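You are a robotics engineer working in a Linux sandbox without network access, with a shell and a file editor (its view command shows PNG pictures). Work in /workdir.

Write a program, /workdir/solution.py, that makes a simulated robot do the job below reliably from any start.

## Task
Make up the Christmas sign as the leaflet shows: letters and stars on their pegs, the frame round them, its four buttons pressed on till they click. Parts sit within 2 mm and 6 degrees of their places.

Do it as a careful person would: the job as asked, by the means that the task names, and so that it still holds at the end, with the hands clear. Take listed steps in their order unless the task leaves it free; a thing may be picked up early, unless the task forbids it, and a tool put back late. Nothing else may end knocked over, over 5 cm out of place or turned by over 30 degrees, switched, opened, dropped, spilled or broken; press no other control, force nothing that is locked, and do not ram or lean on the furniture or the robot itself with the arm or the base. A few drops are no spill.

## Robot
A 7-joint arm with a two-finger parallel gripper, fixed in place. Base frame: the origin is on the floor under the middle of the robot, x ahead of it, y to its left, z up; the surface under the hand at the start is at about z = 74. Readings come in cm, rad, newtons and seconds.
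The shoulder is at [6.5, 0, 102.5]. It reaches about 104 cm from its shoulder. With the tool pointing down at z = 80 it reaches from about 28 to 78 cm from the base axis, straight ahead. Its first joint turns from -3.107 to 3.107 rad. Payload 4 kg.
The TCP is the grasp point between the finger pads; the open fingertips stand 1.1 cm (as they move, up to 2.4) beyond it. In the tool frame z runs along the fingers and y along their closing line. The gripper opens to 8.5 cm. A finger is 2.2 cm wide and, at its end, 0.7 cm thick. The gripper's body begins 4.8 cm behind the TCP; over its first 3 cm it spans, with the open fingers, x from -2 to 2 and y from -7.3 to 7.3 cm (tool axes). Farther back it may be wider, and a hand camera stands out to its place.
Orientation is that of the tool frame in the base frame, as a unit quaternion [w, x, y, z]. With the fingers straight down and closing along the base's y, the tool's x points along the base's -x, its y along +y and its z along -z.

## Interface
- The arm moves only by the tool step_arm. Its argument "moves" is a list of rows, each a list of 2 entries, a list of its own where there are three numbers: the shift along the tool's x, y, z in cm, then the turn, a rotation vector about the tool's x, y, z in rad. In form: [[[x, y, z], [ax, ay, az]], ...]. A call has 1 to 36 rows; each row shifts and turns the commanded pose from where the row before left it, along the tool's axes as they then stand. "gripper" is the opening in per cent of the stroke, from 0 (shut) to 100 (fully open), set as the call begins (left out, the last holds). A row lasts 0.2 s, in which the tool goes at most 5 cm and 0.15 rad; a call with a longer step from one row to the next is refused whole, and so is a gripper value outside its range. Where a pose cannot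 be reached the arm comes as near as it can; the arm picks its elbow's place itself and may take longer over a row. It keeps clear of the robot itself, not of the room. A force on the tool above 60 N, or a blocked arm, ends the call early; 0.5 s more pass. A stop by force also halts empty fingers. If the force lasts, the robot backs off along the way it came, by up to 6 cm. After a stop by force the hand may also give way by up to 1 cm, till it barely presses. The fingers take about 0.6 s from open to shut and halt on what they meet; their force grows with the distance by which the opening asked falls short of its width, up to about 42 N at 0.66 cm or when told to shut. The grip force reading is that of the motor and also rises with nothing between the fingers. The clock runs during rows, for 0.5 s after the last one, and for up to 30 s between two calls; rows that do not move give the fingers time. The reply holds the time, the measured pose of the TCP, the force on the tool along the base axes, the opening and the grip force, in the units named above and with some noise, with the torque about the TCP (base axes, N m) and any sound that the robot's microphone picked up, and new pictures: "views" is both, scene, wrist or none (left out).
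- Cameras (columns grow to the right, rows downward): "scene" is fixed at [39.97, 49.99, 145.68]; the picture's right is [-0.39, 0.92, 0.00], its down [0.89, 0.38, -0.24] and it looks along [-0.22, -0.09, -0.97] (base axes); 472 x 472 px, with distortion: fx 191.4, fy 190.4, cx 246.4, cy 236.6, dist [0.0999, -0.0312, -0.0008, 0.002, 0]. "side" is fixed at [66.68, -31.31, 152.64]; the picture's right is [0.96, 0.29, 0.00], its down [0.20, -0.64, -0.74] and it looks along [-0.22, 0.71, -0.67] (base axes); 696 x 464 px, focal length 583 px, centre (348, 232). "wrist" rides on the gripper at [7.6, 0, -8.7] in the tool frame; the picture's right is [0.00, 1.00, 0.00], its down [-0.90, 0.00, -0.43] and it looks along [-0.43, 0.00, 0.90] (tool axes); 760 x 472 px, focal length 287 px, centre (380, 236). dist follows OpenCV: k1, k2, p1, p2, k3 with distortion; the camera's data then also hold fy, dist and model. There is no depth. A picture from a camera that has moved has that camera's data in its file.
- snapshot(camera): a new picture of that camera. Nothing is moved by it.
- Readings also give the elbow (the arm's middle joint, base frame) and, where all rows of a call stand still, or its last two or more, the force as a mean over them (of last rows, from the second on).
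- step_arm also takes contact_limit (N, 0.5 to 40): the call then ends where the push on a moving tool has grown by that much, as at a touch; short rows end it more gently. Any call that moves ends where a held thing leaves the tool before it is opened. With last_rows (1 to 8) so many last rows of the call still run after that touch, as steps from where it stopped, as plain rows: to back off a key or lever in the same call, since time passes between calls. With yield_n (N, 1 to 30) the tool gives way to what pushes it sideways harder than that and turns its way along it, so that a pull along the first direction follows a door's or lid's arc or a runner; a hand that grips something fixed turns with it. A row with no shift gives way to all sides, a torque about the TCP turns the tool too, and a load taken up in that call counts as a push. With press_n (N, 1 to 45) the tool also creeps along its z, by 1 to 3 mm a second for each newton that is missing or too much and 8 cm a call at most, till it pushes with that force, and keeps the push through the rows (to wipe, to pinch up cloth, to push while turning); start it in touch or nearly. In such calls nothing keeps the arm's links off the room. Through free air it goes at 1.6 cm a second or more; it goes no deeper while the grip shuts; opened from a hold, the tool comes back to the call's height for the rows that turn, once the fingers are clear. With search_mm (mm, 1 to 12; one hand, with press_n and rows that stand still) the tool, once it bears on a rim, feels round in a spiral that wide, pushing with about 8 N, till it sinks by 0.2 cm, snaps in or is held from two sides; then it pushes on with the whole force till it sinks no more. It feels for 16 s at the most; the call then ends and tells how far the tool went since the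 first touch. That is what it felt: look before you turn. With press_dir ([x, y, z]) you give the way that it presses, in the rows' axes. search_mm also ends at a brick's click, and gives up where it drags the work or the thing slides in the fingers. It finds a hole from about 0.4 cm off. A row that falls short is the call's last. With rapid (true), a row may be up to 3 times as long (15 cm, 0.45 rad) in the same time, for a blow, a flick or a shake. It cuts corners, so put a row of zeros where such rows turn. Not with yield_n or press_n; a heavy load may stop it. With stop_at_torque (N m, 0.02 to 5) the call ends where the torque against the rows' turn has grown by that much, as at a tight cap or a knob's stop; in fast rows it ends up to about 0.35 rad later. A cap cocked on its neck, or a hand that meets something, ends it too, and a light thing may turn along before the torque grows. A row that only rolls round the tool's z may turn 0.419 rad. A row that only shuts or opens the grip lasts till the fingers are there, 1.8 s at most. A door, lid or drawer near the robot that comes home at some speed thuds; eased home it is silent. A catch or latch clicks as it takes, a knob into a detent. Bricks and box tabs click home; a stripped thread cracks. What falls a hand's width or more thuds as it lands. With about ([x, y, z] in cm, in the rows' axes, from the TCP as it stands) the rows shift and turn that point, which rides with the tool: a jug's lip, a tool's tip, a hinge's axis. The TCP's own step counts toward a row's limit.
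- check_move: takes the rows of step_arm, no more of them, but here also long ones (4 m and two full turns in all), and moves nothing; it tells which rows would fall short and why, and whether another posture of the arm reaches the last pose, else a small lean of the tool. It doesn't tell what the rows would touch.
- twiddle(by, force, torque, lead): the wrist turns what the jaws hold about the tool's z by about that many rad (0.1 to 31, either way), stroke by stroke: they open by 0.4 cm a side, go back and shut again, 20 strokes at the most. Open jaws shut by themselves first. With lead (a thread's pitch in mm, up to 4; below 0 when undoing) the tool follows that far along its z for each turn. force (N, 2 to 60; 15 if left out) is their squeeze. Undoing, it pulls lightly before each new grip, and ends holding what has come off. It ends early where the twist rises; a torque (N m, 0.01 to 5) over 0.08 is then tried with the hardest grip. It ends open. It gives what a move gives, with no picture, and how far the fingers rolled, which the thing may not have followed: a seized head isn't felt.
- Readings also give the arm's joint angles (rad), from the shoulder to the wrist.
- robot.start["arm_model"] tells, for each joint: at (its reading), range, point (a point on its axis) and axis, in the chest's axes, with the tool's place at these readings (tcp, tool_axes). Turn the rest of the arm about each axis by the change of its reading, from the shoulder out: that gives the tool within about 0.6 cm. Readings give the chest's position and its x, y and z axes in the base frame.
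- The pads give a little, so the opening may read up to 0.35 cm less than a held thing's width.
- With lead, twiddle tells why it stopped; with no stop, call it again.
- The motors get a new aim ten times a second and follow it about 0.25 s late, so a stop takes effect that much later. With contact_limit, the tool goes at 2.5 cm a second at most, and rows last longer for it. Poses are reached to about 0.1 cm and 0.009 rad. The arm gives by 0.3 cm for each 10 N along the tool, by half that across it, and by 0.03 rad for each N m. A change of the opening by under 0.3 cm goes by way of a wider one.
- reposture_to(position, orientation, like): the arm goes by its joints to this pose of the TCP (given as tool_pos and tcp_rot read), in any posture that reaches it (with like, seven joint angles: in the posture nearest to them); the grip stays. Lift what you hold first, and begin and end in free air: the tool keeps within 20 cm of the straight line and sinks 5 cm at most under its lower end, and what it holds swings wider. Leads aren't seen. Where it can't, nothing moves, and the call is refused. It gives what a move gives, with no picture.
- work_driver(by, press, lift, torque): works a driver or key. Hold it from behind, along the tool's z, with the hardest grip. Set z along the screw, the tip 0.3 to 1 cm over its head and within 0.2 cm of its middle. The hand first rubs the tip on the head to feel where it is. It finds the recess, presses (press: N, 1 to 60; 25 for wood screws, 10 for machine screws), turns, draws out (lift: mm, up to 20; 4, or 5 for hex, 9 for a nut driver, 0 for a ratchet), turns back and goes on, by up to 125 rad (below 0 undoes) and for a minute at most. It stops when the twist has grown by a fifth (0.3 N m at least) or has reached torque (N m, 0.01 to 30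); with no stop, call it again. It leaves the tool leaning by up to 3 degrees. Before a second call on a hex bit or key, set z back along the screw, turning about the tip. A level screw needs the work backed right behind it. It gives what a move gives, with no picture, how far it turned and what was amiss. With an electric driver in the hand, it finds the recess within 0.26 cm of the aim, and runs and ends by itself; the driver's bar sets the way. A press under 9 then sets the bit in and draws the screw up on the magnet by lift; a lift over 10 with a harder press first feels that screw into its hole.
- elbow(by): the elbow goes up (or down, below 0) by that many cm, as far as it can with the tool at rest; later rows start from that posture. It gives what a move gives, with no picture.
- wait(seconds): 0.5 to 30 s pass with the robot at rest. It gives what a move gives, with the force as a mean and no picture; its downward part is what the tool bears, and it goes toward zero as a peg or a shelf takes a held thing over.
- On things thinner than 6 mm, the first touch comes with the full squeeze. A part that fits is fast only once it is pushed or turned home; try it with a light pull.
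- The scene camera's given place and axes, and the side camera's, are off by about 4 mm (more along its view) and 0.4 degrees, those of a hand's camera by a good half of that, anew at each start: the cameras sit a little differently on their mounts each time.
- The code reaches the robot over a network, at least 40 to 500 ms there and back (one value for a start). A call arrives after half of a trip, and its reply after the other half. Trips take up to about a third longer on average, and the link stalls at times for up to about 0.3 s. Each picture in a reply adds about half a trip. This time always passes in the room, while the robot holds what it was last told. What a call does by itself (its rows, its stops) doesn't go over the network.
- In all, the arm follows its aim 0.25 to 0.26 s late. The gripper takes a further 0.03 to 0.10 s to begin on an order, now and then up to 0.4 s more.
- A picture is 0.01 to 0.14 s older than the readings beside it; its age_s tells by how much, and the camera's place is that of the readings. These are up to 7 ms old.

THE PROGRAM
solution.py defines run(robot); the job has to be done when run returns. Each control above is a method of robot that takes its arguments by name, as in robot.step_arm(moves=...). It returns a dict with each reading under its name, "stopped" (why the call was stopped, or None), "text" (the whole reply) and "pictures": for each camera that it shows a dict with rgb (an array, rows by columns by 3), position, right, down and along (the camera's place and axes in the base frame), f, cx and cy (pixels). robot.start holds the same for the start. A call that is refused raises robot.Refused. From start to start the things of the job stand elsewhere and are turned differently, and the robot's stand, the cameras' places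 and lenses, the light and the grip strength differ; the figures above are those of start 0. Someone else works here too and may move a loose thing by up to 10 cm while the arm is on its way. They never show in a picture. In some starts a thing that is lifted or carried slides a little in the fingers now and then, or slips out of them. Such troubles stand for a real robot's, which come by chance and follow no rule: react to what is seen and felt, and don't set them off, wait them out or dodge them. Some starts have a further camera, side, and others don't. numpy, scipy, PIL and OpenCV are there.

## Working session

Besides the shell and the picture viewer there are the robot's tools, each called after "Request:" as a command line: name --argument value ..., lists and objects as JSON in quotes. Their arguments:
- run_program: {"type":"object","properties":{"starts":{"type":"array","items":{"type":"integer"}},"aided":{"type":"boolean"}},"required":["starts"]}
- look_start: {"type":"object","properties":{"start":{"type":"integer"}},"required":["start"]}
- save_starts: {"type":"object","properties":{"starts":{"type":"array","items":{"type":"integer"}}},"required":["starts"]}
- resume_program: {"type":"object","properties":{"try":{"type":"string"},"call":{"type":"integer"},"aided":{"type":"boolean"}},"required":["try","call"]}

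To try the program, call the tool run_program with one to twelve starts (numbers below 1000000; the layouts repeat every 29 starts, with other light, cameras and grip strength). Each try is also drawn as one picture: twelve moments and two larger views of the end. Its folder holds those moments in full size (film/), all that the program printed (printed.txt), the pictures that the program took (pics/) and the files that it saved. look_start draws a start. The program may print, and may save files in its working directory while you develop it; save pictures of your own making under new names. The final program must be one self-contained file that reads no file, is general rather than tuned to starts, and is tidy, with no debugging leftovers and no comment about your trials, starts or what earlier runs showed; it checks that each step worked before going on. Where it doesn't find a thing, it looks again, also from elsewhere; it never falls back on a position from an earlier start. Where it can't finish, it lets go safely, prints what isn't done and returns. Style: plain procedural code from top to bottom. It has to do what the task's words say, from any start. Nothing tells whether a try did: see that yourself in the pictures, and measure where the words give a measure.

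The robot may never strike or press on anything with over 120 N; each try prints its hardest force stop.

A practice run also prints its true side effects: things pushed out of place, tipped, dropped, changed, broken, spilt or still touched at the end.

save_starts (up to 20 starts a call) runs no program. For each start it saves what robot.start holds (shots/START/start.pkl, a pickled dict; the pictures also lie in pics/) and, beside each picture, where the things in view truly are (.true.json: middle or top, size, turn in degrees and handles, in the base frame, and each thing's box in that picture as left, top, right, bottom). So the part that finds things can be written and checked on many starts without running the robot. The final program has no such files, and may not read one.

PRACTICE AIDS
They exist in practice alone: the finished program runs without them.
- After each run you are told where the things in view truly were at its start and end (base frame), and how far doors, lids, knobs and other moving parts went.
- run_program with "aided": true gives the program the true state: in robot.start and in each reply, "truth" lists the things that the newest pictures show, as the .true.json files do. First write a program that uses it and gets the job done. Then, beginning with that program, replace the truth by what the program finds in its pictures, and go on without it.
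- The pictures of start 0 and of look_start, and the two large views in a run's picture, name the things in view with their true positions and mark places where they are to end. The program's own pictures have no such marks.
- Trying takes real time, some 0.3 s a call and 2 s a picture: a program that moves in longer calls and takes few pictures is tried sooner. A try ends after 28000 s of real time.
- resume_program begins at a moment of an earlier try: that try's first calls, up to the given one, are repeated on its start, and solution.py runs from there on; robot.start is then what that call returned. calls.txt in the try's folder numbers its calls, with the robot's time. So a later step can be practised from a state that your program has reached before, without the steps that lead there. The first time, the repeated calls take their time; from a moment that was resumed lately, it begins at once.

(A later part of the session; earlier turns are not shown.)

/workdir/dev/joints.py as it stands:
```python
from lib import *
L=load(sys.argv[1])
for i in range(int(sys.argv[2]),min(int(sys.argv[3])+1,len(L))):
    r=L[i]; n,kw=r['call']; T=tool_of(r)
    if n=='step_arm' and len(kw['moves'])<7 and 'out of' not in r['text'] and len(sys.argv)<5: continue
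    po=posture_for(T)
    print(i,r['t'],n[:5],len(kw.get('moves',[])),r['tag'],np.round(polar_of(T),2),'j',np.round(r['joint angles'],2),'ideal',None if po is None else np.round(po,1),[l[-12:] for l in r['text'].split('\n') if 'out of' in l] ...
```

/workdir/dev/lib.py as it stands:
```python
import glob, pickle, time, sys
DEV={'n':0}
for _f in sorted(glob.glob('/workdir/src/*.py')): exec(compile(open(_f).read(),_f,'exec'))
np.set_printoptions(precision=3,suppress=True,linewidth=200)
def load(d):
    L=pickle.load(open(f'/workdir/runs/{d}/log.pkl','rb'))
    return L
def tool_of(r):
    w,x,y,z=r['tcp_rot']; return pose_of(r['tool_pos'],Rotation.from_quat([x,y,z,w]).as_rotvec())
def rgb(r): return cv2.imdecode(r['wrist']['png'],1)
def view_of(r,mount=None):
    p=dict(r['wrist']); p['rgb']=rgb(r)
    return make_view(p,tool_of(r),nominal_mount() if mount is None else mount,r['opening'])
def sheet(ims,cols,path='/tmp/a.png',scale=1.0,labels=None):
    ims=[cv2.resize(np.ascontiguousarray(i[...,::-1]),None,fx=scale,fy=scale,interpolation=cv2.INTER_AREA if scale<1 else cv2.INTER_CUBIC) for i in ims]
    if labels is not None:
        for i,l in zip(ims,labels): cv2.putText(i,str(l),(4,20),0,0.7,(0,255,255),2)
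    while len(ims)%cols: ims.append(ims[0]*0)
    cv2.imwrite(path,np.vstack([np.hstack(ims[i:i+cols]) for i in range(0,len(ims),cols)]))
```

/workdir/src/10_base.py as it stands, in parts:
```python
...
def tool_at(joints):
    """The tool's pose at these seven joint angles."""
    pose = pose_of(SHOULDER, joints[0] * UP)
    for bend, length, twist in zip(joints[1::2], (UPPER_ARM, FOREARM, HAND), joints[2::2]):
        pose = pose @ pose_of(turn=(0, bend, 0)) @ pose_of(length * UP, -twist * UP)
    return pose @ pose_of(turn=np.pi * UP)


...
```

Request:
run_program --starts '[3,5,7,12]'

```text
start 3: the program ran to its end; ended at 731 s after 183 calls; force stops 0; side effects: none; picture: runs/010_start3/film.png
truly, at the start (base frame, cm): gingham peg board middle [45.3, 48.3, 75.9], turned -44.0 degrees; thick red h middle [58.6, 25.6, 74.6], turned -20.0 degrees; thick red o middle [17.4, 49.2, 74.6], turned 46.0 degrees; thick green h middle [22.0, 62.0, 74.6], turned -161.0 degrees; thick green o middle [55.1, 18.9, 74.6], turned -42.0 degrees; thick white h middle [27.4, 78.1, 74.6], turned -179.0 degrees; thick white o middle [68.6, 34.1, 74.6], turned -48.0 degrees; thick star middle [33.8, 71.3, 74.6], turned -56.0 degrees; thick star middle [75.9, 40.9, 74.6], turned 102.0 degrees; long frame strip middle [32.3, 33.4, 74.6], turned -47.0 degrees; short frame strip middle [32.7, 60.6, 74.6], turned 41.0 degrees; long frame strip middle [33.8, 39.1, 74.6], turned -41.0 degrees; short frame strip middle [58.9, 37.7, 74.6], turned 43.0 degrees; corner button middle [10.0, 58.4, 74.7], turned 130.0 degrees; corner button middle [50.6, 28.3, 74.7], turned -94.0 degrees; corner button middle [28.4, 31.7, 74.7], turned 120.0 degrees
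truly, at the end (base frame, cm): gingham peg board middle [45.3, 48.2, 75.9], turned -44.0 degrees; thick red h middle [58.6, 25.6, 74.6], turned -20.0 degrees; thick red o middle [17.4, 49.2, 74.6], turned 46.0 degrees; thick green h middle [22.0, 62.1, 74.6], turned -161.0 degrees; thick green o middle [55.1, 18.9, 74.6], turned -42.0 degrees; thick white h middle [27.4, 78.1, 74.6], turned -179.0 degrees; thick white o middle [68.6, 34.1, 74.6], turned -48.0 degrees; thick star middle [33.8, 71.4, 74.6], turned -55.0 degrees; thick star middle [75.9, 40.9, 74.6], turned 102.0 degrees; long frame strip middle [51.2, 54.3, 76.4], turned 136.0 degrees; short frame strip middle [30.4, 63.5, 74.6], turned 42.0 degrees; long frame strip middle [39.3, 42.0, 76.4], turned -44.0 degrees; short frame strip middle [35.8, 57.2, 76.4], turned 46.0 degrees; corner button middle [10.0, 58.4, 74.7], turned 130.0 degrees; corner button middle [50.6, 28.3, 74.7], turned -94.0 degrees; corner button middle [28.4, 31.7, 74.7], turned 120.0 degrees
Not done: red H, red O, green H, green O, white H, white O, yellow star, yellow star, brown short strip, red button, red button, red button, red butto
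real 1103 cpu 199

start 5: the program ran to its end; ended at 896 s after 263 calls; force stops 0; side effects: none; picture: runs/010_start5/film.png
truly, at the start (base frame, cm): gingham peg board middle [47.9, 35.5, 75.9], turned -47.0 degrees; thick red h middle [60.0, 14.3, 74.6], turned 122.0 degrees; thick red o middle [22.7, 36.6, 74.6], turned -47.0 degrees; thick green h middle [14.6, 45.4, 74.6], turned -118.0 degrees; thick green o middle [47.3, 5.6, 74.6], turned 9.0 degrees; thick white h middle [20.1, 65.7, 74.6], turned -146.0 degrees; thick white o middle [74.1, 31.7, 74.6], turned 144.0 degrees; thick star middle [30.5, 58.1, 74.6], turned 50.0 degrees; thick star middle [68.6, 23.4, 74.6], turned -64.0 degrees; long frame strip middle [30.9, 17.2, 74.6], turned -45.0 degrees; short frame strip middle [33.0, 47.0, 74.6], turned 48.0 degrees; long frame strip middle [34.9, 22.3, 74.6], turned -55.0 degrees; short frame strip middle [58.5, 20.7, 74.6], turned 45.0 degrees; corner button middle [23.9, 56.1, 74.7], turned 151.0 degrees; corner button middle [50.9, 10.5, 74.7], turned 6.0 degrees; corner button middle [17.6, 40.4, 74.7], turned -171.0 degrees
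truly, at the end (base frame, cm): gingham peg board middle [47.9, 35.4, 75.9], turned -47.0 degrees; thick red h middle [60.0, 14.3, 74.6], turned 122.0 degrees; thick red o middle [22.7, 36.6, 74.6], turned -47.0 degrees; thick green h middle [14.6, 45.4, 74.6], turned -118.0 degrees; thick green o middle [47.3, 5.6, 74.6], turned 9.0 degrees; thick white h middle [20.1, 65.7, 74.6], turned -146.0 degrees; thick white o middle [74.1, 31.7, 74.6], turned 144.0 degrees; thick star middle [30.2, 58.4, 74.6], turned 47.0 degrees; thick star middle [68.6, 23.4, 74.6], turned -64.0 degrees; long frame strip middle [54.2, 41.3, 76.4], turned 133.0 degrees; short frame strip middle [56.9, 25.9, 76.4], turned 43.0 degrees; long frame strip middle [41.7, 29.6, 76.4], turned 133.0 degrees; short frame strip middle [39.0, 45.0, 76.4], turned 43.0 degrees; corner button middle [50.6, 20.0, 77.8], turned 166.0 degrees; corner button middle [32.7, 39.1, 77.8], turned -150.0 degrees; corner button middle [63.2, 31.7, 77.8], turned -130.0 degrees
Not done: red H, red O, green H, green O, white H, white O, yellow star, yellow star
real 1369 cpu 182

start 7: the program ran to its end; ended at 661 s after 164 calls; force stops 0; side effects: none; picture: runs/010_start7/film.png
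truly, at the start (base frame, cm): gingham peg board middle [52.5, 34.0, 75.9], turned -46.0 degrees; thick red h middle [67.2, 13.7, 74.6], turned 126.0 degrees; thick red o middle [25.8, 39.9, 74.6], turned 141.0 degrees; thick green h middle [47.0, 59.5, 74.6], turned -18.0 degrees; thick green o middle [60.3, 1.5, 74.6], turned -79.0 degrees; thick white h middle [25.8, 50.0, 74.6], turned 139.0 degrees; thick white o middle [75.8, 14.6, 74.6], turned 53.0 degrees; thick star middle [39.7, 65.5, 74.6], turned -133.0 degrees; thick star middle [79.0, 27.3, 74.6], turned 105.0 degrees; long frame strip middle [38.5, 19.8, 74.6], turned -41.0 degrees; short frame strip middle [37.1, 49.1, 74.6], turned 34.0 degrees; long frame strip middle [41.7, 25.8, 74.6], turned -45.0 degrees; short frame strip middle [64.3, 21.3, 74.6], turned 48.0 degrees; corner button middle [25.4, 30.2, 74.7], turned 56.0 degrees; corner button middle [60.6, 10.5, 74.7], turned 82.0 degrees; corner button middle [20.3, 47.3, 74.7], turned -63.0 degrees
truly, at the end (base frame, cm): gingham peg board middle [52.4, 34.0, 75.9], turned -46.0 degrees; thick red h middle [67.2, 13.7, 74.6], turned 126.0 degrees; thick red o middle [25.8, 39.9, 74.6], turned 141.0 degrees; thick green h middle [47.0, 59.5, 74.6], turned -18.0 degrees; thick green o middle [60.3, 1.5, 74.6], turned -79.0 degrees; thick white h middle [25.8, 50.0, 74.6], turned 139.0 degrees; thick white o middle [75.8, 14.6, 74.6], turned 53.0 degrees; thick star middle [39.7, 65.5, 74.6], turned -133.0 degrees; thick star middle [79.0, 27.3, 74.6], turned 105.0 degrees; long frame strip middle [58.6, 40.0, 76.4], turned -46.0 degrees; short frame strip middle [40.6, 43.5, 74.6], turned 44.0 degrees; long frame strip middle [46.2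, 27.9, 76.4], turned -46.0 degrees; short frame strip middle [43.3, 43.3, 76.4], turned 44.0 degrees; corner button middle [25.4, 30.2, 74.7], turned 56.0 degrees; corner button middle [60.6, 10.5, 74.7], turned 82.0 degrees; corner button middle [20.3, 47.3, 74.7], turned -63.0 degrees
Not done: red H, red O, green H, green O, white H, white O, yellow star, yellow star, brown short strip, red button, red button, red button, red butto
real 987 cpu 185

start 12: the program ran to its end; ended at 1831 s after 479 calls; force stops 0; side effects: none; picture: runs/010_start12/film.png
truly, at the start (base frame, cm): gingham peg board middle [39.0, 40.8, 75.9], turned -45.0 degrees; thick red h middle [43.8, 10.2, 74.6], turned 121.0 degrees; thick red o middle [7.2, 53.0, 74.6], turned -87.0 degrees; thick green h middle [24.6, 78.2, 74.6], turned -40.0 degrees; thick green o middle [60.5, 20.4, 74.6], turned 37.0 degrees; thick white h middle [30.1, 61.7, 74.6], turned 119.0 degrees; thick white o middle [73.3, 45.6, 74.6], turned 142.0 degrees; thick star middle [18.6, 70.4, 74.6], turned 123.0 degrees; thick star middle [55.3, 15.3, 74.6], turned -58.0 degrees; long frame strip middle [18.9, 33.4, 74.6], turned -46.0 degrees; short frame strip middle [20.1, 51.8, 74.6], turned 32.0 degrees; long frame strip middle [30.2, 29.2, 74.6], turned -45.0 degrees; short frame strip middle [54.7, 27.6, 74.6], turned 58.0 degrees; corner button middle [32.3, 19.9, 74.7], turned -13.0 degrees; corner button middle [36.1, 16.0, 74.7], turned -144.0 degrees; corner button middle [13.8, 63.6, 74.7], turned -17.0 degrees
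truly, at the end (base frame, cm): gingham peg board middle [39.0, 40.9, 75.9], turned -45.0 degrees; thick red h middle [43.8, 10.2, 74.6], turned 121.0 degrees; thick red o middle [7.2, 53.0, 74.6], turned -87.0 degrees; thick green h middle [24.6, 78.2, 74.6], turned -40.0 degrees; thick green o middle [60.7, 20.0, 74.6], turned 36.0 degrees; thick white h middle [30.1, 61.7, 74.6], turned 119.0 degrees; thick white o middle [73.3, 45.6, 74.6], turned 142.0 degrees; thick star middle [18.6, 70.4, 74.6], turned 123.0 degrees; thick star middle [55.9, 14.5, 74.6], turned -80.0 degrees; long frame strip middle [33.0, 34.8, 76.4], turned -45.0 degrees; short frame strip middle [29.7, 50.2, 76.4], turned 45.0 degrees; long frame strip middle [45.1, 47.0, 76.4], turned -45.0 degrees; short frame strip middle [60.3, 24.4, 74.6], turned 31.0 degrees; corner button middle [32.3, 19.9, 74.7], turned -13.0 degrees; corner button middle [36.1, 16.0, 74.7], turned -144.0 degrees; corner button middle [13.8, 63.6, 74.7], turned -17.0 degrees
Not done: red H, red O, green H, green O, white H, white O, yellow star, yellow star, brown short strip, red button, red button, red button, red butto
real 2358 cpu 465
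```

```bash
cd /workdir && cat /tmp/t7a.txt /tmp/t7b.txt | sort -n; for r in 3 5 7; do dev/log.sh 010_start$r | cut -c1-125 | head -42; done
```

```text
0 H0.5 O0.3 H0.6 O0.3 H0.6 O1.5 s0.3 s0.6 l1.6 l0.9 s0.4 s0.3 b0.9 b0.5 b0.1
1 H0.6 O0.3 H0.5 O0.6 H1.5 O0.5 s0.8 s1.3 l2.7 l0.9 s0.4 s0.2 b0.9 b0.8 b0.1
2 H0.7 O0.3 H0.6 O0.3 H0.5 O0.5 s0.0 s0.3 l1.5 l0.9 s0.4 s0.1 b0.5 b0.5 b0.1
3 H0.6 O0.3 H0.6 O0.5 H1.7 O0.5 s0.3 s0.8 l1.5 l0.9 s0.4 s0.2 b0.8 b0.5 b0.1
4 H0.5 O0.3 H0.6 O0.4 H0.8 O0.4 s0.6 s0.8 l1.6 l0.9 s0.5 s0.5 b0.5 b0.5 b0.1
5 H0.7 O0.5 H0.5 O0.4 H0.6 O0.9 s0.0 s0.0 l1.5 l0.9 s0.4 s0.2 b0.5 b0.5 b0.1
6 H0.7 O0.6 H0.5 O0.5 H0.8 O0.3 s0.1 s0.3 l1.5 l0.9 s0.4 s0.2 b0.5 b0.5 b0.1
7 H0.7 O0.5 H0.7 O0.6 H0.7 O0.3 s0.3 s0.6 l1.4 l0.8 s0.4 s0.2 b0.5 b0.6 b0.0
8 H0.6 O0.2 H0.6 O0.4 H0.5 O0.3 s0.8 s0.8 l1.5 l0.9 s0.4 s0.1 b0.6 b0.5 b0.1
9 H0.5 O0.3 H1.6 O0.4 H0.7 O0.6 s0.0 s0.6 l1.5 l0.8 s0.4 s0.2 b0.5 b0.5 b0.0
10 H1.4 O0.4 H0.7 O0.5 H0.6 O0.5 s0.1 s0.3 l1.5 l0.9 s0.4 s0.3 b0.5 b0.6 b0.0
11 H0.6 O0.3 H0.9 O0.4 H0.6 O0.2 s0.0 s1.4 l1.4 l0.7 s0.4 s2.1 b0.4 b0.6 b0.0
12 H0.7 O0.2 H1.7 O0.3 O4.2(r1.0) H0.6 s0.0 s0.0 l1.5 l0.9 s0.4 s0.2 b0.5 b0.5 b0.2
13 H0.7 O0.3 H0.6 O0.5 H1.7 O0.5 s0.5 s1.1 l3.2 l0.9 s0.3 s0.1 b0.9 b1.2 b0.0
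14 H0.5 O0.3 H0.6 O0.4 H0.5 O0.7 s0.0 s0.8 l1.8 l0.8 s0.3 s0.3 b0.4 b0.9 b0.8
15 O3.0 H0.7 H1.7 O0.2 H0.4 O0.5 s0.1 s1.6 l1.4 l0.7 s0.4 s3.0 b0.7 b0.4 b0.3
16 H0.5 O0.3 H0.6 O0.6 H0.8 O0.3 s0.3 s0.8 l1.5 l0.9 s0.4 s0.1 b0.5 b0.5 b0.3
17 H0.5 O0.3 H0.6 O0.5 H0.6 O0.5 s0.0 s0.1 l1.6 l0.8 s0.4 s0.3 b0.5 b0.6 b0.0
18 H0.5 O0.2 H0.7 O0.4 H0.7 O0.3 s0.1 s0.3 l1.6 l0.9 s0.4 s0.4 b0.6 b0.4 b0.2
19 H0.6 O0.3 H1.0 O0.5 H0.5 O0.6 s0.1 s0.0 l1.5 l0.9 s0.4 s0.2 b0.6 b0.4 b0.1
20 H0.5 O0.3 H0.7 O0.5 H0.9 O0.6 s0.1 s0.1 l1.5 l0.9 s0.2 s8.7 b0.1 b0.0 b0.6
21 H0.6 O0.9 H0.7 O0.5 H0.6 O0.5 s0.3 s0.5 l1.6 l1.0 s0.4 s0.1 b0.9 b0.5 b0.1
22 H0.5 O0.2 H0.5 O0.3 H0.6 O0.3 s0.5 s0.6 l1.6 l0.9 s0.2 s0.1 b0.1 b0.0 b0.6
23 H0.6 O0.4 H0.6 O0.4 H0.5 O0.4 s0.0 s0.6 l1.5 l0.9 s0.4 s0.2 b0.5 b0.5 b0.0
24 O3.0 H0.4 H0.4 O0.5 H1.6 O0.2 s0.1 s1.5 l1.3 l0.6 s0.4 s1.0 b0.7 b0.3 b0.5
25 H0.7 O0.5 H0.6 O0.4 H0.7 O1.1 s0.0 s0.3 l1.4 l1.1 s0.4 s0.2 b0.5 b0.5 b0.0
26 H0.6 O0.4 H0.6 O0.4 H0.8 O0.4 s0.1 s0.7 l1.5 l0.9 s0.2 s0.1 b0.0 b0.1 b0.5
27 H0.6 O0.3 H0.8 O0.6 H0.7 O0.3 s0.8 s0.8 l1.9 l0.9 s0.4 s0.1 b0.9 b0.8 b0.1
28 H0.7 O0.4 H0.7 O0.4 H0.7 O0.4 s0.3 s0.6 l1.5 l1.1 s0.4 s0.1 b0.5 b0.5 b0.1
== 010_start3
FLIP [0.044, 0.665, -0.62, 1.864, 2.609, -0.682, -1.278]
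brown long strip t 141.2 cost 0.8 grip [3.7 0.  2.7] [ 0. -0.  0.] [ 0.   0.7 -0.6  1.9  2
   unwind 20 True [1.206, 0.637, 0.316, 1.895, 2.833, -0.651, -1.527] [ 9.900e-01  4.330e+01  8.023e+01  1.330e+00  0.000e+00
   leg 22 [ 1.3   0.26  0.45  1.48  2.22 -0.83 -1.23] [1.271, 0.248, 0.405, 1.485, 2.25, -0.817, -1.246] [ 29.4  58.6 120. ]
   leg 23 [ 1.2   0.22  0.3   1.53  1.48 -0.2  -0.82] [1.183, 0.204, 0.284, 1.539, 1.511, -0.195, -0.838] [ 42.8  59.5 133.4]
   leg 24 [ 1.09  0.17  0.15  1.59  0.74  0.44 -0.41] [1.049, 0.164, 0.099, 1.597, 0.77, 0.445, -0.431] [ 50.   46.6 123.6]
   leg 25 [0.99 0.12 0.   1.65 0.   1.07 0.  ] [0.901, 0.122, -0.094, 1.644, 0.016, 1.075, -0.012] [ 30.8  37.5 108.6]
brown long strip: DROPPED ON PURPOSE
   found 37 False [33.86 35.27 74.6 ] 0.11 0.68
brown long strip t 194.0 cost 2.3 grip [-8.   0.   2.7] [ 3.14 -0.    0.  ] [ 0.8  0.3 -0.
   pregrasp 39 0.67 [0.069 0.008]
brown short strip t 277.8 cost 0.2 grip [0.  0.  2.7] [ 0. -0.  0.] [ 0.7  0.8 -0.5  1.5  
   heard 78 thud
brown short strip: DROPPED ON PURPOSE
   found 80 1.8 [29.33 64.5  74.99] 0.43 0.73
brown short strip t 304.8 cost 0.2 grip [0.  0.  2.7] [ 0. -0.  0.] [ 0.5  0.8 -0.6  1.4  
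   far end at last 3.24 [ 0.2 -1.   3.5]
brown short strip t 344.1 cost 3.2 grip [-0.5  0.   3.7] [0.   0.24 0.  ] [ 1.2  1.   0.2 
   pregrasp 99 0.15 [0.212 0.054]
brown short strip: the fingers didn't close on the part
   found 106 1.8 [30.24 63.86 74.69] 0.32 0.5
   found 114 1.8 [29.62 63.31 74.74] 0.33 0.53
   found 126 1.8 [29.83 63.51 74.84] 0.33 0.53
   found 141 1.8 [29.67 63.33 74.89] 0.33 0.53
brown short strip: no such part is in sight and within reach
   found 152 1.8 [29.69 63.33 74.92] 0.33 0.53
   found 157 1.8 [30.24 63.85 74.84] 0.33 0.54
   found 171 1.8 [29.81 63.5  74.61] 0.34 0.53
   found 180 1.8 [30.15 63.79 74.8 ] 0.32 0.51
brown short strip: no such part is in sight and within reach
The brown short strip could not be mounted.
Not done: red H, red O, green H, green O, white H, white O, yellow star, yellow star, brown short strip, red button, red butt
== 010_start5
   leg 2 [ 1.34 -0.47  0.91  1.57  0.51  1.52  1.67] [1.304, -0.485, 0.894, 1.592, 0.508, 1.515, 1.689] [ 40.4  -7.5 119.7]
   leg 3 [ 0.59 -0.18  0.45  1.61  0.25  1.29  0.84] [0.576, -0.19, 0.442, 1.623, 0.257, 1.295, 0.84] [ 43.2  -3.5 119.6]
   leg 4 [-0.15  0.12  0.    1.65  0.    1.07  0.  ] [-0.133, 0.119, 0.024, 1.651, -0.007, 1.072, 0.009] [ 50.5  -6.6 108.5]
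FLIP [-0.161, 0.677, -0.649, 1.859, 2.648, -0.681, -1.309]
brown long strip t 151.5 cost 0.8 grip [3.7 0.  2.7] [ 0. -0.  0.] [-0.2  0.7 -0.6  1.9  2
   unwind 23 True [0.937, 0.545, 0.255, 2.1, 2.876, -0.531, -1.449] [ 0.75 36.85 80.19  1.43  0.    0.  ]
   leg 25 [ 1.13  0.14  0.44  1.62  2.3  -0.78 -1.22] [1.141, 0.124, 0.454, 1.632, 2.304, -0.791, -1.216] [ 37.3  48.6 119.7]
   leg 26 [ 1.01  0.13  0.3   1.63  1.53 -0.17 -0.81] [0.997, 0.122, 0.284, 1.639, 1.538, -0.168, -0.815] [ 51.9  48.1 132.7]
   leg 27 [ 0.88  0.13  0.15  1.64  0.77  0.45 -0.41] [0.829, 0.12, 0.087, 1.646, 0.792, 0.456, -0.424] [ 57.5  34.6 123.4]
   leg 28 [0.76 0.12 0.   1.65 0.   1.07 0.  ] [0.696, 0.122, -0.065, 1.646, 0.009, 1.073, -0.003] [ 38.7  30.9 108.6]
   stop 35 None True [-0.5 -0.6 -1.9]
   resync 35 0.12 0.305
brown long strip: DROPPED ON PURPOSE
   found 38 1.8 [35.68 22.71 73.98] 0.0 0.98
brown long strip t 257.2 cost 2.3 grip [0.  0.  3.5] [ 0. -0.  0.] [ 0.8  1.   0.4  1.  -0
   put down 60 1.8 [37.  23.7 76.9] [ 2.18 -0.    0.8 ]
   found 66 False [36.12 22.93 73.98] 0.0 0.99
brown short strip t 356.6 cost 0.1 grip [0.  0.  2.7] [ 0. -0.  0.] [-2.3 -0.7 -2.7  1.7 -
brown short strip: DROPPED ON PURPOSE
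   found 97 False [25.49 53.31 74.7 ] 0.19 0.9
brown short strip t 441.3 cost 0.8 grip [4.2 0.  2.7] [ 0. -0.  0.] [-2.  -0.9 -2.6  1.3 -
FLIP [-2.292, -0.775, -2.155, 1.857, 1.848, -1.478, -0.658]
   stop 141 None True [-0.5  0.  -0.7]
   resync 141 0.9 0.502
STUCK [-1.888, -1.499, -1.216, 1.414, 1.59, -1.927, -3.06]
red button t 501.8 cost 0.5 grip [0.  0.  2.8] [ 1.18 -0.    0.  ] [-1.9 -1.5 -1.2  1.4  1
   unwind 143 True [-1.372, -1.449, -1.452, 1.244, 1.651, -1.723, -2.328] [ 1.260e+00  5.882e+01  8.014e+01  6.000e-02 -0.000
it found no way there; nothing moved
   leg 144 [-0.85 -0.71 -1.15  0.91  1.45 -1.27 -1.97] [-1.56, -0.986, -1.527, 0.667, 1.93, -2.046, -2.63] [ 23.8  56.1 108. 
it found no way there; nothing moved
   leg 144 [-0.15 -0.43 -0.76  1.16  0.96 -0.49 -1.32] [-1.56, -0.986, -1.527, 0.667, 1.93, -2.046, -2.63] [ 23.8  56.1 108. 
it found no way there; nothing moved
   leg 144 [ 0.56 -0.16 -0.38  1.4   0.48  0.29 -0.66] [-1.56, -0.986, -1.527, 0.667, 1.93, -2.046, -2.63] [ 23.8  56.1 108. 
it found no way there; nothing moved
   leg 144 [1.26 0.12 0.   1.65 0.   1.07 0.  ] [-1.56, -0.986, -1.527, 0.667, 1.93, -2.046, -2.63] [ 23.8  56.1 108. ]
red button: DROPPED ON PURPOSE
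   unwind 157 True [-1.801, -0.808, -2.403, 1.653, 1.984, -1.093, -1.114] [ 1.17 55.64 84.6   0.94  0.46  0.  ]
it found no way there; nothing moved
   leg 158 [-1.02 -0.38 -1.7   1.36  1.71 -0.86 -1.17] [-1.751, -0.55, -2.265, 1.264, 2.278, -1.504, -1.564] [ 27.6  51.2 108
it found no way there; nothing moved
   leg 158 [-0.29 -0.22 -1.13  1.46  1.14 -0.22 -0.78] [-1.751, -0.55, -2.265, 1.264, 2.278, -1.504, -1.564] [ 27.6  51.2 108
== 010_start7
   leg 2 [ 1.41 -0.42  0.9   1.62  0.45  1.47  1.6 ] [1.358, -0.433, 0.88, 1.644, 0.445, 1.466, 1.618] [ 40.2  -1.7 118. ]
   leg 3 [ 0.7  -0.15  0.45  1.64  0.23  1.27  0.8 ] [0.723, -0.166, 0.468, 1.648, 0.237, 1.278, 0.792] [ 43.4   1.8 117.8]
   leg 4 [-0.01  0.12  0.    1.65  0.    1.07  0.  ] [-0.002, 0.12, 0.016, 1.649, -0.003, 1.072, 0.007] [ 51.   -0.5 108.5]
FLIP [-0.239, 0.677, -0.661, 1.864, 2.651, -0.668, -1.319]
brown long strip t 150.2 cost 0.7 grip [-3.7  0.   2.7] [ 3.14 -0.    0.  ] [-0.2  0.7 -0.
   way 23 2 0 0.67
   unwind 24 True [1.272, 1.443, 1.803, 2.042, 1.787, -1.717, -3.054] [ 0.45 39.44 80.24 -1.17  0.    0.  ]
   stop 25 None True [ 0.7  0.2 -0.1]
   resync 25 8.91 0.007
   leg 26 [ 1.22  1.03  2.18  1.78  2.08 -2.05 -3.06] [1.274, 1.005, 2.222, 1.799, 2.129, -2.047, -3.061] [ 39.3  17.4 105.7]
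   leg 27 [ 1.03  0.8   1.64  1.74  1.56 -1.27 -2.3 ] [1.075, 0.724, 1.621, 1.775, 1.628, -1.204, -2.3] [ 64.6  16.1 107.8]
   leg 28 [ 0.83  0.57  1.09  1.71  1.04 -0.49 -1.53] [0.81, 0.504, 1.009, 1.735, 1.028, -0.428, -1.456] [ 77.3   9.1 116.1]
   leg 29 [ 0.64  0.35  0.55  1.68  0.52  0.29 -0.77] [0.653, 0.33, 0.559, 1.7, 0.527, 0.283, -0.764] [ 71.2   5.3 111.9]
   leg 30 [0.45 0.12 0.   1.65 0.   1.07 0.  ] [0.513, 0.117, 0.073, 1.651, -0.012, 1.073, 0.016] [ 46.5  19.6 108.6]
brown long strip: DROPPED ON PURPOSE
   found 40 False [36.96 17.85 74.04] 0.0 0.99
brown short strip t 285.6 cost 0.1 grip [0.  0.  2.7] [ 0. -0.  0.] [ 0.7  0.7  0.2  1.6 -
   heard 82 thud
brown short strip: DROPPED ON PURPOSE
   found 89 1.8 [39.08 42.75 74.47] 0.62 0.67
brown short strip t 337.3 cost 6.1 grip [4.5 0.  2.8] [ 0.   -0.15  0.  ] [-0.1  0.6 -0.9  1.7  0.1  0.7  1. ]
brown short strip t 380.2 cost 20.6 grip [5.  0.  3.5] [ 3.14 -0.    0.  ] [ 0.9  1.1  0.2  0.9 -0.1  1.4 -0. ]
   pregrasp 108 0.37 [0.124 0.012]
   stop 109 stopped in row 2: the force on the tool changed by as much as was asked; the commanded pos False [-1.7  0.3  1. ]
brown short strip: the hand met something
brown short strip t 387.4 cost 20.9 grip [0.  0.  3.5] [ 3.14 -0.    0.  ] [ 0.4  0.8 -0.2  1.7 -0.6  0.9  0.6]
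   pregrasp 111 0.35 [0.131 0.013]
brown short strip: the part isn't where it was
   found 114 1.8 [41.28 42.97 74.38] 1.0 0.52
   found 133 1.8 [41.33 42.97 74.32] 1.01 0.52
brown short strip: no such part is in sight and within reach
brown short strip: no such part is in sight and within reach
The brown short strip could not be mounted.
Not done: red H, red O, green H, green O, white H, white O, yellow star, yellow star, brown short strip, red button, red butt
```

```bash
cd /workdir/dev && python3 joints.py 010_start5 36 92 | cut -c1-170 | head -40; cat > /tmp/t2.py <<'E'
from lib import *
a=np.array([-1.56, -0.986, -1.527, 0.667, 1.93, -2.046, -2.63]); b=np.array([1.26,0.12,0,1.65,0,1.07,0])
for j in np.linspace(a,b,9): print(j.round(2),tool_at(j)[:3,3].round(0))
E
PYTHONPATH=.:$PYTHONPATH python3 /tmp/t2.py;  sed -n '/STUCK/,$p' ../runs/010_start5/dbg.txt | grep -E "cost|found|put down|button:" | cut -c1-100
```

```text
37 196.4 step_ 16 search [ 0.37 31.08 97.9   0.98  0.45 -0.  ] j [-0.09  0.02 -0.02  2.19 -0.56  0.94  1.76] ideal [-0.1  0.   0.   2.2 -0.6  0.9  1.8] []
38 203.2 step_ 18 search [ 0.94 31.16 97.89 -0.98  0.46  0.  ] j [-0.51 -0.21 -1.65  2.17  0.3   0.8  -1.39] ideal [ 1.4  0.   0.   2.2  0.6  0.9 -1.8] []
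39 212.3 elbow 0 pregrasp [ 0.94 31.17 97.89 -0.98  0.46  0.  ] j [-0.61 -0.13 -1.82  2.17  0.42  0.84 -1.52] ideal [ 1.4  0.   0.   2.2  0.6  0.9 -1.8] ['m can: row 1']
40 219.2 step_ 28 pregrasp [ 0.72 29.88 80.12  1.62 -0.   -0.01] j [-0.1   0.92 -1.29  2.29  1.2   0.97  0.36] ideal [0.7 0.5 0.  2.3 0.  0.4 1.6] []
42 223.6 step_ 7 pregrasp [ 0.73 29.92 76.69  1.62 -0.   -0.01] j [-0.04  0.99 -1.18  2.32  1.34  0.92  0.26] ideal [0.7 0.6 0.  2.3 0.  0.2 1.6] []
45 229.9 elbow 0 hover [ 0.73 29.87 79.15  1.62 -0.   -0.01] j [ 0.48  0.51 -0.32  2.32  0.45  0.36  1.16] ideal [0.7 0.5 0.  2.3 0.  0.3 1.6] ['m can: row 1']
46 238.0 step_ 36 hover [ 0.68 52.48 84.24 -0.43  0.   -0.  ] j [ 0.76  0.71  0.14  1.52 -0.12  0.92 -0.34] ideal [ 0.7  0.7  0.   1.5  0.   0.9 -0.4] []
47 243.1 step_ 21 hover [ 0.65 63.77 83.61 -1.47  0.    0.01] j [ 0.81  0.98  0.4   1.01 -0.35  1.21 -1.27] ideal [ 0.7  1.   0.   1.   0.   1.2 -1.5] []
53 253.7 step_ 7 insert [ 0.65 63.8  78.52 -1.47 -0.    0.01] j [ 0.81  1.04  0.38  1.05 -0.36  1.1  -1.26] ideal [ 0.7  1.   0.   1.  -0.   1.1 -1.5] []
56 266.0 step_ 31 pregrasp [ 0.65 37.39 80.99  1.49 -0.   -0.01] j [ 0.37  0.56 -0.39  2.07  0.38  0.57  1.12] ideal [0.7 0.5 0.  2.1 0.  0.5 1.5] []
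61 283.0 step_ 22 pregrasp [ 0.65 39.03 79.95  1.52 -0.    0.8 ] j [ 0.46  1.13 -0.38  1.18  0.22  1.68  1.33] ideal [ 0.6  1.1  0.   1.2 -0.   1.7  1.5] []
62 286.7 step_ 13 pregrasp [ 0.65 38.98 76.84  1.53 -0.    0.8 ] j [ 0.46  1.18 -0.37  1.18  0.24  1.64  1.34] ideal [ 0.6  1.1  0.   1.2 -0.   1.6  1.6] []
65 294.4 step_ 17 search [ 0.35 29.92 97.87  0.99  0.45 -0.01] j [-0.61  0.   -0.49  2.21 -0.56  0.94  1.79] ideal [-0.1 -0.   0.   2.2 -0.6  0.9  1.8] []
66 301.1 step_ 17 search [ 0.95 29.82 97.74 -0.98  0.46  0.  ] j [-1.07 -1.4  -0.65  2.21 -0.96  1.7   0.36] ideal [ 1.4 -0.   0.   2.2  0.6  0.9 -1.8] []
67 310.8 elbow 0 pregrasp [ 0.95 29.87 97.75 -0.98  0.45  0.  ] j [-0.69 -0.96 -1.04  2.2  -0.73  1.12 -0.13] ideal [ 1.4 -0.   0.   2.2  0.6  0.9 -1.8] ['m can: row 1']
68 317.5 step_ 25 pregrasp [ 0.75 38.09 80.    1.43 -0.01 -0.  ] j [-1.75 -0.81 -2.08  2.04 -0.95  0.89  2.39] ideal [0.7 0.6 0.  2.1 0.  0.5 1.4] []
73 327.2 elbow 0 hover [ 0.75 38.26 79.16  1.42 -0.   -0.  ] j [-2.2  -0.6  -2.78  2.05 -0.39  0.55  1.86] ideal [0.8 0.6 0.  2.1 0.  0.5 1.4] ['m can: row 1']
74 335.4 step_ 36 hover [ 0.65 44.44 84.14 -0.63  0.   -0.  ] j [-1.9  -0.8  -2.09  1.79 -0.8   1.04  0.13] ideal [ 0.7  0.6  0.   1.8  0.   0.8 -0.6] []
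75 339.6 step_ 17 hover [ 0.61 46.77 83.46 -1.43  0.01  0.  ] j [-1.9  -0.94 -1.95  1.72 -0.95  1.18 -0.59] ideal [ 0.6  0.6  0.   1.7  0.   0.8 -1.4] []
76 343.0 elbow 0 hover [ 0.61 46.77 83.42 -1.43  0.01  0.  ] j [-2.44 -0.63 -2.93  1.74 -0.16  0.79 -1.24] ideal [ 0.6  0.6  0.   1.7  0.   0.8 -1.4] ['m can: row 1']
82 353.2 step_ 7 insert [ 0.62 46.76 78.52 -1.43 -0.    0.01] j [-2.29 -0.75 -2.7   1.77 -0.47  0.72 -0.97] ideal [ 0.6  0.7  0.   1.8 -0.   0.6 -1.4] []
85 358.6 elbow 0 pregrasp [ 0.61 46.78 81.46 -1.43 -0.    0.01] j [-2.33 -0.68 -2.76  1.75 -0.35  0.77 -1.07] ideal [ 0.6  0.7  0.   1.8 -0.   0.7 -1.4] ['m can: row 1']
86 363.7 step_ 21 pregrasp [ 1.05 54.04 80.05 -0.21 -0.   -0.01] j [-1.85 -0.86 -2.64  1.47 -0.46  0.94  0.18] ideal [ 1.1  0.8  0.   1.5  0.   0.9 -0.2] []
91 373.2 step_ 7 pregrasp [ 1.05 54.11 86.25 -0.21 -0.   -0.01] j [-1.82 -0.78 -2.58  1.41 -0.43  1.08  0.15] ideal [ 1.1  0.7  0.   1.4  0.   1.  -0.2] []
92 375.8 step_ 9 pregrasp [ 1.05 54.09 86.17 -0.21  0.    0.8 ] j [-2.27 -0.9  -2.65  1.5  -1.13  1.44  0.9 ] ideal [ 0.6  0.9  0.   1.5 -0.9  1.2  0.7] []
[-1.56 -0.99 -1.53  0.67  1.93 -2.05 -2.63] [ 25.  55. 109.]
[-1.21 -0.85 -1.34  0.79  1.69 -1.66 -2.3 ] [ 12.  67. 124.]
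[-0.86 -0.71 -1.15  0.91  1.45 -1.27 -1.97] [ -1.  68. 146.]
[-0.5  -0.57 -0.95  1.04  1.21 -0.88 -1.64] [ -4.  57. 169.]
[-0.15 -0.43 -0.76  1.16  0.96 -0.49 -1.32] [  7.  44. 181.]
[ 0.2  -0.29 -0.57  1.28  0.72 -0.1  -0.99] [ 27.  39. 176.]
[ 0.56 -0.16 -0.38  1.4   0.48  0.29 -0.66] [ 39.  43. 156.]
[ 0.91 -0.02 -0.19  1.53  0.24  0.68 -0.33] [ 35.  48. 129.]
[1.26 0.12 0.   1.65 0.   1.07 0.  ] [ 20.  43. 109.]
red button t 501.8 cost 0.5 grip [0.  0.  2.8] [ 1.18 -0.    0.  ] [-1.9 -1.5 -1.2  1.4  1.6 -1.9 -3
it found no way there; nothing moved
it found no way there; nothing moved
it found no way there; nothing moved
it found no way there; nothing moved
red button: DROPPED ON PURPOSE
it found no way there; nothing moved
it found no way there; nothing moved
   found 162 1.6 [23.21 57.27 73.98] 0.0 0.98
red button t 577.9 cost 0.5 grip [0.  0.  2.8] [ 0. -0.  0.] [ 2.1  0.8  0.8  1.7 -0.3  0.6 -0.9]
red button t 619.7 cost 0.5 grip [0.  0.  2.8] [ 0. -0.  0.] [ 1.   1.   0.2  1.  -0.2  1.2 -1.6]
red button: DROPPED ON PURPOSE
   found 187 1.6 [68.33 15.22 73.98] 0.0 0.98
red button t 664.3 cost 0.5 grip [0.  0.  2.8] [ 1.57 -0.    0.  ] [ 1.1  1.1  1.2  1.5 -0.8  0.9 -0
red button t 702.3 cost 3.2 grip [0.6 0.  2.9] [ 0.  -0.3  0. ] [ 0.2  1.1 -0.8  0.9  0.7  1.4  1.5]
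red button: DROPPED ON PURPOSE
   found 213 False [50.17 34.77 75.64] 0.03 0.86
red button t 749.2 cost 1.2 grip [-0.  -0.2  2.9] [1.57 0.12 0.  ] [-0.1  0.8 -0.7  1.7  0.1  0.5  1
red button t 803.2 cost 3.8 grip [ 0.9 -0.   2.8] [3.14 0.7  0.  ] [ 1.2  0.7  0.4  1.7 -0.4  0.9 -0
   put down 236 0.7 [33.4 49.1 76.7] [ 1.36 -0.5  -0.  ]
   found 244 False [33.07 47.83 73.98] 0.0 1.0
red button t 850.1 cost 0.1 grip [0.  0.  2.8] [ 1.18 -0.    0.  ] [ 2.1  0.8  1.   1.9 -0.5  0.6 -0
```

```bash
cd /workdir && cat src/10_base.py > solution.py && cat >> solution.py <<'E'

def run(robot):
    f=open('dbg.txt','w')
    def go(j):
        j=np.array(j,float); T=tool_at(j); x,y,z,w=Rotation.from_matrix(T[:3,:3]).as_quat()
        try:
            r=robot.reposture_to(position=T[:3,3].tolist(),orientation=[w,x,y,z],like=j.tolist())
            print('ok ',j.round(2),T[:3,3].round(0),np.round(np.array(r['joint angles'])-j,1),r['t'],file=f); return np.array(r['joint angles'])
        except robot.Refused as e: print('REF',j.round(2),T[:3,3].round(0),e,file=f)
    def legs(a,b,s=0.9):
        for j in np.linspace(a,b,int(np.abs(np.array(a)-b).max()/s)+2)[1:]: go(j)
    e=[1.2,0.12,0,1.65,0,1.07,0]
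    go(e)
    for j4,j6 in ((1.65,0.5),(1.65,-0.1),(1.65,-0.6),(1.2,-0.6),(0.8,-0.6),(1.4,0.0)): go([1.2,0.12,0,j4,0,j6,0])
    go(e)
    a=[1.2,0,0,1.65,0,1.07,0]; b=[-1.0,0,-2.2,1.65,0,1.07,0]
    legs(a,b); c=[-1.75,-0.55,-2.265,1.264,0,1.1,0]; legs(b,c,0.5)
    d=[-1.75,-0.55,-2.265,1.264,2.278,-1.5,-1.56]; legs(c,d)
    print('back',file=f)
    r=[-1.75,0,-2.265,1.9,2.278,-1.5,-1.56]; legs(d,r,0.5); legs(r,[0.5,0.12,0,1.9,0,1.07,0])
    f.close()
E
```

```text
(no output)
```

Request:
run_program --starts '[3]'

```text
start 3: the program ran to its end; ended at 59 s after 21 calls; force stops 0; side effects: none; picture: runs/011_start3/film.png
truly, at the start (base frame, cm): gingham peg board middle [45.3, 48.3, 75.9], turned -44.0 degrees; thick red h middle [58.6, 25.6, 74.6], turned -20.0 degrees; thick red o middle [17.4, 49.2, 74.6], turned 46.0 degrees; thick green h middle [22.0, 62.0, 74.6], turned -161.0 degrees; thick green o middle [55.1, 18.9, 74.6], turned -42.0 degrees; thick white h middle [27.4, 78.1, 74.6], turned -179.0 degrees; thick white o middle [68.6, 34.1, 74.6], turned -48.0 degrees; thick star middle [33.8, 71.3, 74.6], turned -56.0 degrees; thick star middle [75.9, 40.9, 74.6], turned 102.0 degrees; long frame strip middle [32.3, 33.4, 74.6], turned -47.0 degrees; short frame strip middle [32.7, 60.6, 74.6], turned 41.0 degrees; long frame strip middle [33.8, 39.1, 74.6], turned -41.0 degrees; short frame strip middle [58.9, 37.7, 74.6], turned 43.0 degrees; corner button middle [10.0, 58.4, 74.7], turned 130.0 degrees; corner button middle [50.6, 28.3, 74.7], turned -94.0 degrees; corner button middle [28.4, 31.7, 74.7], turned 120.0 degrees
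truly, at the end (base frame, cm): gingham peg board middle [45.3, 48.3, 75.9], turned -44.0 degrees; thick red h middle [58.6, 25.6, 74.6], turned -20.0 degrees; thick red o middle [17.4, 49.2, 74.6], turned 46.0 degrees; thick green h middle [22.0, 62.0, 74.6], turned -161.0 degrees; thick green o middle [55.1, 18.9, 74.6], turned -42.0 degrees; thick white h middle [27.4, 78.1, 74.6], turned -179.0 degrees; thick white o middle [68.6, 34.1, 74.6], turned -48.0 degrees; thick star middle [33.8, 71.3, 74.6], turned -56.0 degrees; thick star middle [75.9, 40.9, 74.6], turned 102.0 degrees; long frame strip middle [32.3, 33.4, 74.6], turned -47.0 degrees; short frame strip middle [32.7, 60.6, 74.6], turned 41.0 degrees; long frame strip middle [33.8, 39.1, 74.6], turned -41.0 degrees; short frame strip middle [58.9, 37.7, 74.6], turned 43.0 degrees; corner button middle [10.0, 58.4, 74.7], turned 130.0 degrees; corner button middle [50.6, 28.3, 74.7], turned -94.0 degrees; corner button middle [28.4, 31.7, 74.7], turned 120.0 degrees
```

```bash
cd /workdir && cat runs/011_start3/dbg.txt | cut -c1-150
```

```text
ok  [1.2  0.12 0.   1.65 0.   1.07 0.  ] [ 22.  42. 109.] [ 0.1  0.   0.1 -0.  -0.   0.   0. ] 6.6
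ok  [1.2  0.12 0.   1.65 0.   0.5  0.  ] [ 28.  55. 118.] [ 0. -0.  0. -0. -0.  0.  0.] 9.0
ok  [ 1.2   0.12  0.    1.65  0.   -0.1   0.  ] [ 30.  62. 135.] [-0. -0. -0. -0. -0.  0.  0.] 11.7
ok  [ 1.2   0.12  0.    1.65  0.   -0.6   0.  ] [ 29.  60. 150.] [-0.1  0.  -0.1 -0.   0.   0.   0. ] 13.9
ok  [ 1.2   0.12  0.    1.2   0.   -0.6   0.  ] [ 26.  52. 175.] [ 0.  0.  0. -0.  0.  0. -0.] 16.6
REF [ 1.2   0.12  0.    0.8   0.   -0.6   0.  ] [ 20.  37. 193.] it found no way there; nothing moved
ok  [1.2  0.12 0.   1.4  0.   0.   0.  ] [ 30.  63. 147.] [-0.   0.  -0.1 -0.   0.   0.  -0. ] 20.0
ok  [1.2  0.12 0.   1.65 0.   1.07 0.  ] [ 22.  42. 109.] [ 0.  0.  0. -0. -0.  0.  0.] 23.9
ok  [ 0.47  0.   -0.73  1.65  0.    1.07  0.  ] [ 22.  41. 114.] [ 0.1  0.   0.1 -0.   0.   0.  -0. ] 26.6
ok  [-0.27  0.   -1.47  1.65  0.    1.07  0.  ] [ 22.  41. 114.] [ 0.4  0.1  0.3 -0.   0.1  0.  -0.1] 28.4
ok  [-1.    0.   -2.2   1.65  0.    1.07  0.  ] [ 22.  41. 114.] [ 0.1 -0.1  0.2 -0.  -0.1  0.   0.1] 31.9
REF [-1.38 -0.28 -2.23  1.46  0.    1.08  0.  ] [ 37.  41. 114.] it found no way there; nothing moved
REF [-1.75 -0.55 -2.26  1.26  0.    1.1   0.  ] [ 53.  36. 110.] it found no way there; nothing moved
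ok  [-1.75 -0.55 -2.26  1.26  0.76  0.23 -0.52] [ 65.  49. 132.] [-0.1  0.  -0.  -0.  -0.1 -0.   0.1] 38.1
ok  [-1.75 -0.55 -2.26  1.26  1.52 -0.63 -1.04] [ 48.  66. 128.] [-0.  -0.   0.1 -0.  -0.  -0.1 -0. ] 41.6
ok  [-1.75 -0.55 -2.26  1.26  2.28 -1.5  -1.56] [ 30.  50. 109.] [ 0.  -0.   0.1 -0.  -0.1 -0.1  0.1] 44.8
back
ok  [-1.75 -0.28 -2.26  1.58  2.28 -1.5  -1.56] [ 24.  41. 113.] [ 0.  -0.   0.1 -0.  -0.  -0.1  0.1] 46.4
ok  [-1.75  0.   -2.26  1.9   2.28 -1.5  -1.56] [ 16.  33. 115.] [ 0.1 -0.   0.2 -0.  -0.  -0.1  0.1] 48.5
ok  [-1.    0.04 -1.51  1.9   1.52 -0.64 -1.04] [ 44.  41. 128.] [ 0.2  0.1  0.1 -0.   0.1  0.1  0. ] 52.4
ok  [-0.25  0.08 -0.76  1.9   0.76  0.21 -0.52] [ 59.  23. 117.] [-0.   0.  -0.  -0.   0.1  0.  -0. ] 55.5
ok  [0.5  0.12 0.   1.9  0.   1.07 0.  ] [ 37.  17. 100.] [-0. -0. -0.  0.  0. -0. -0.] 58.8
```

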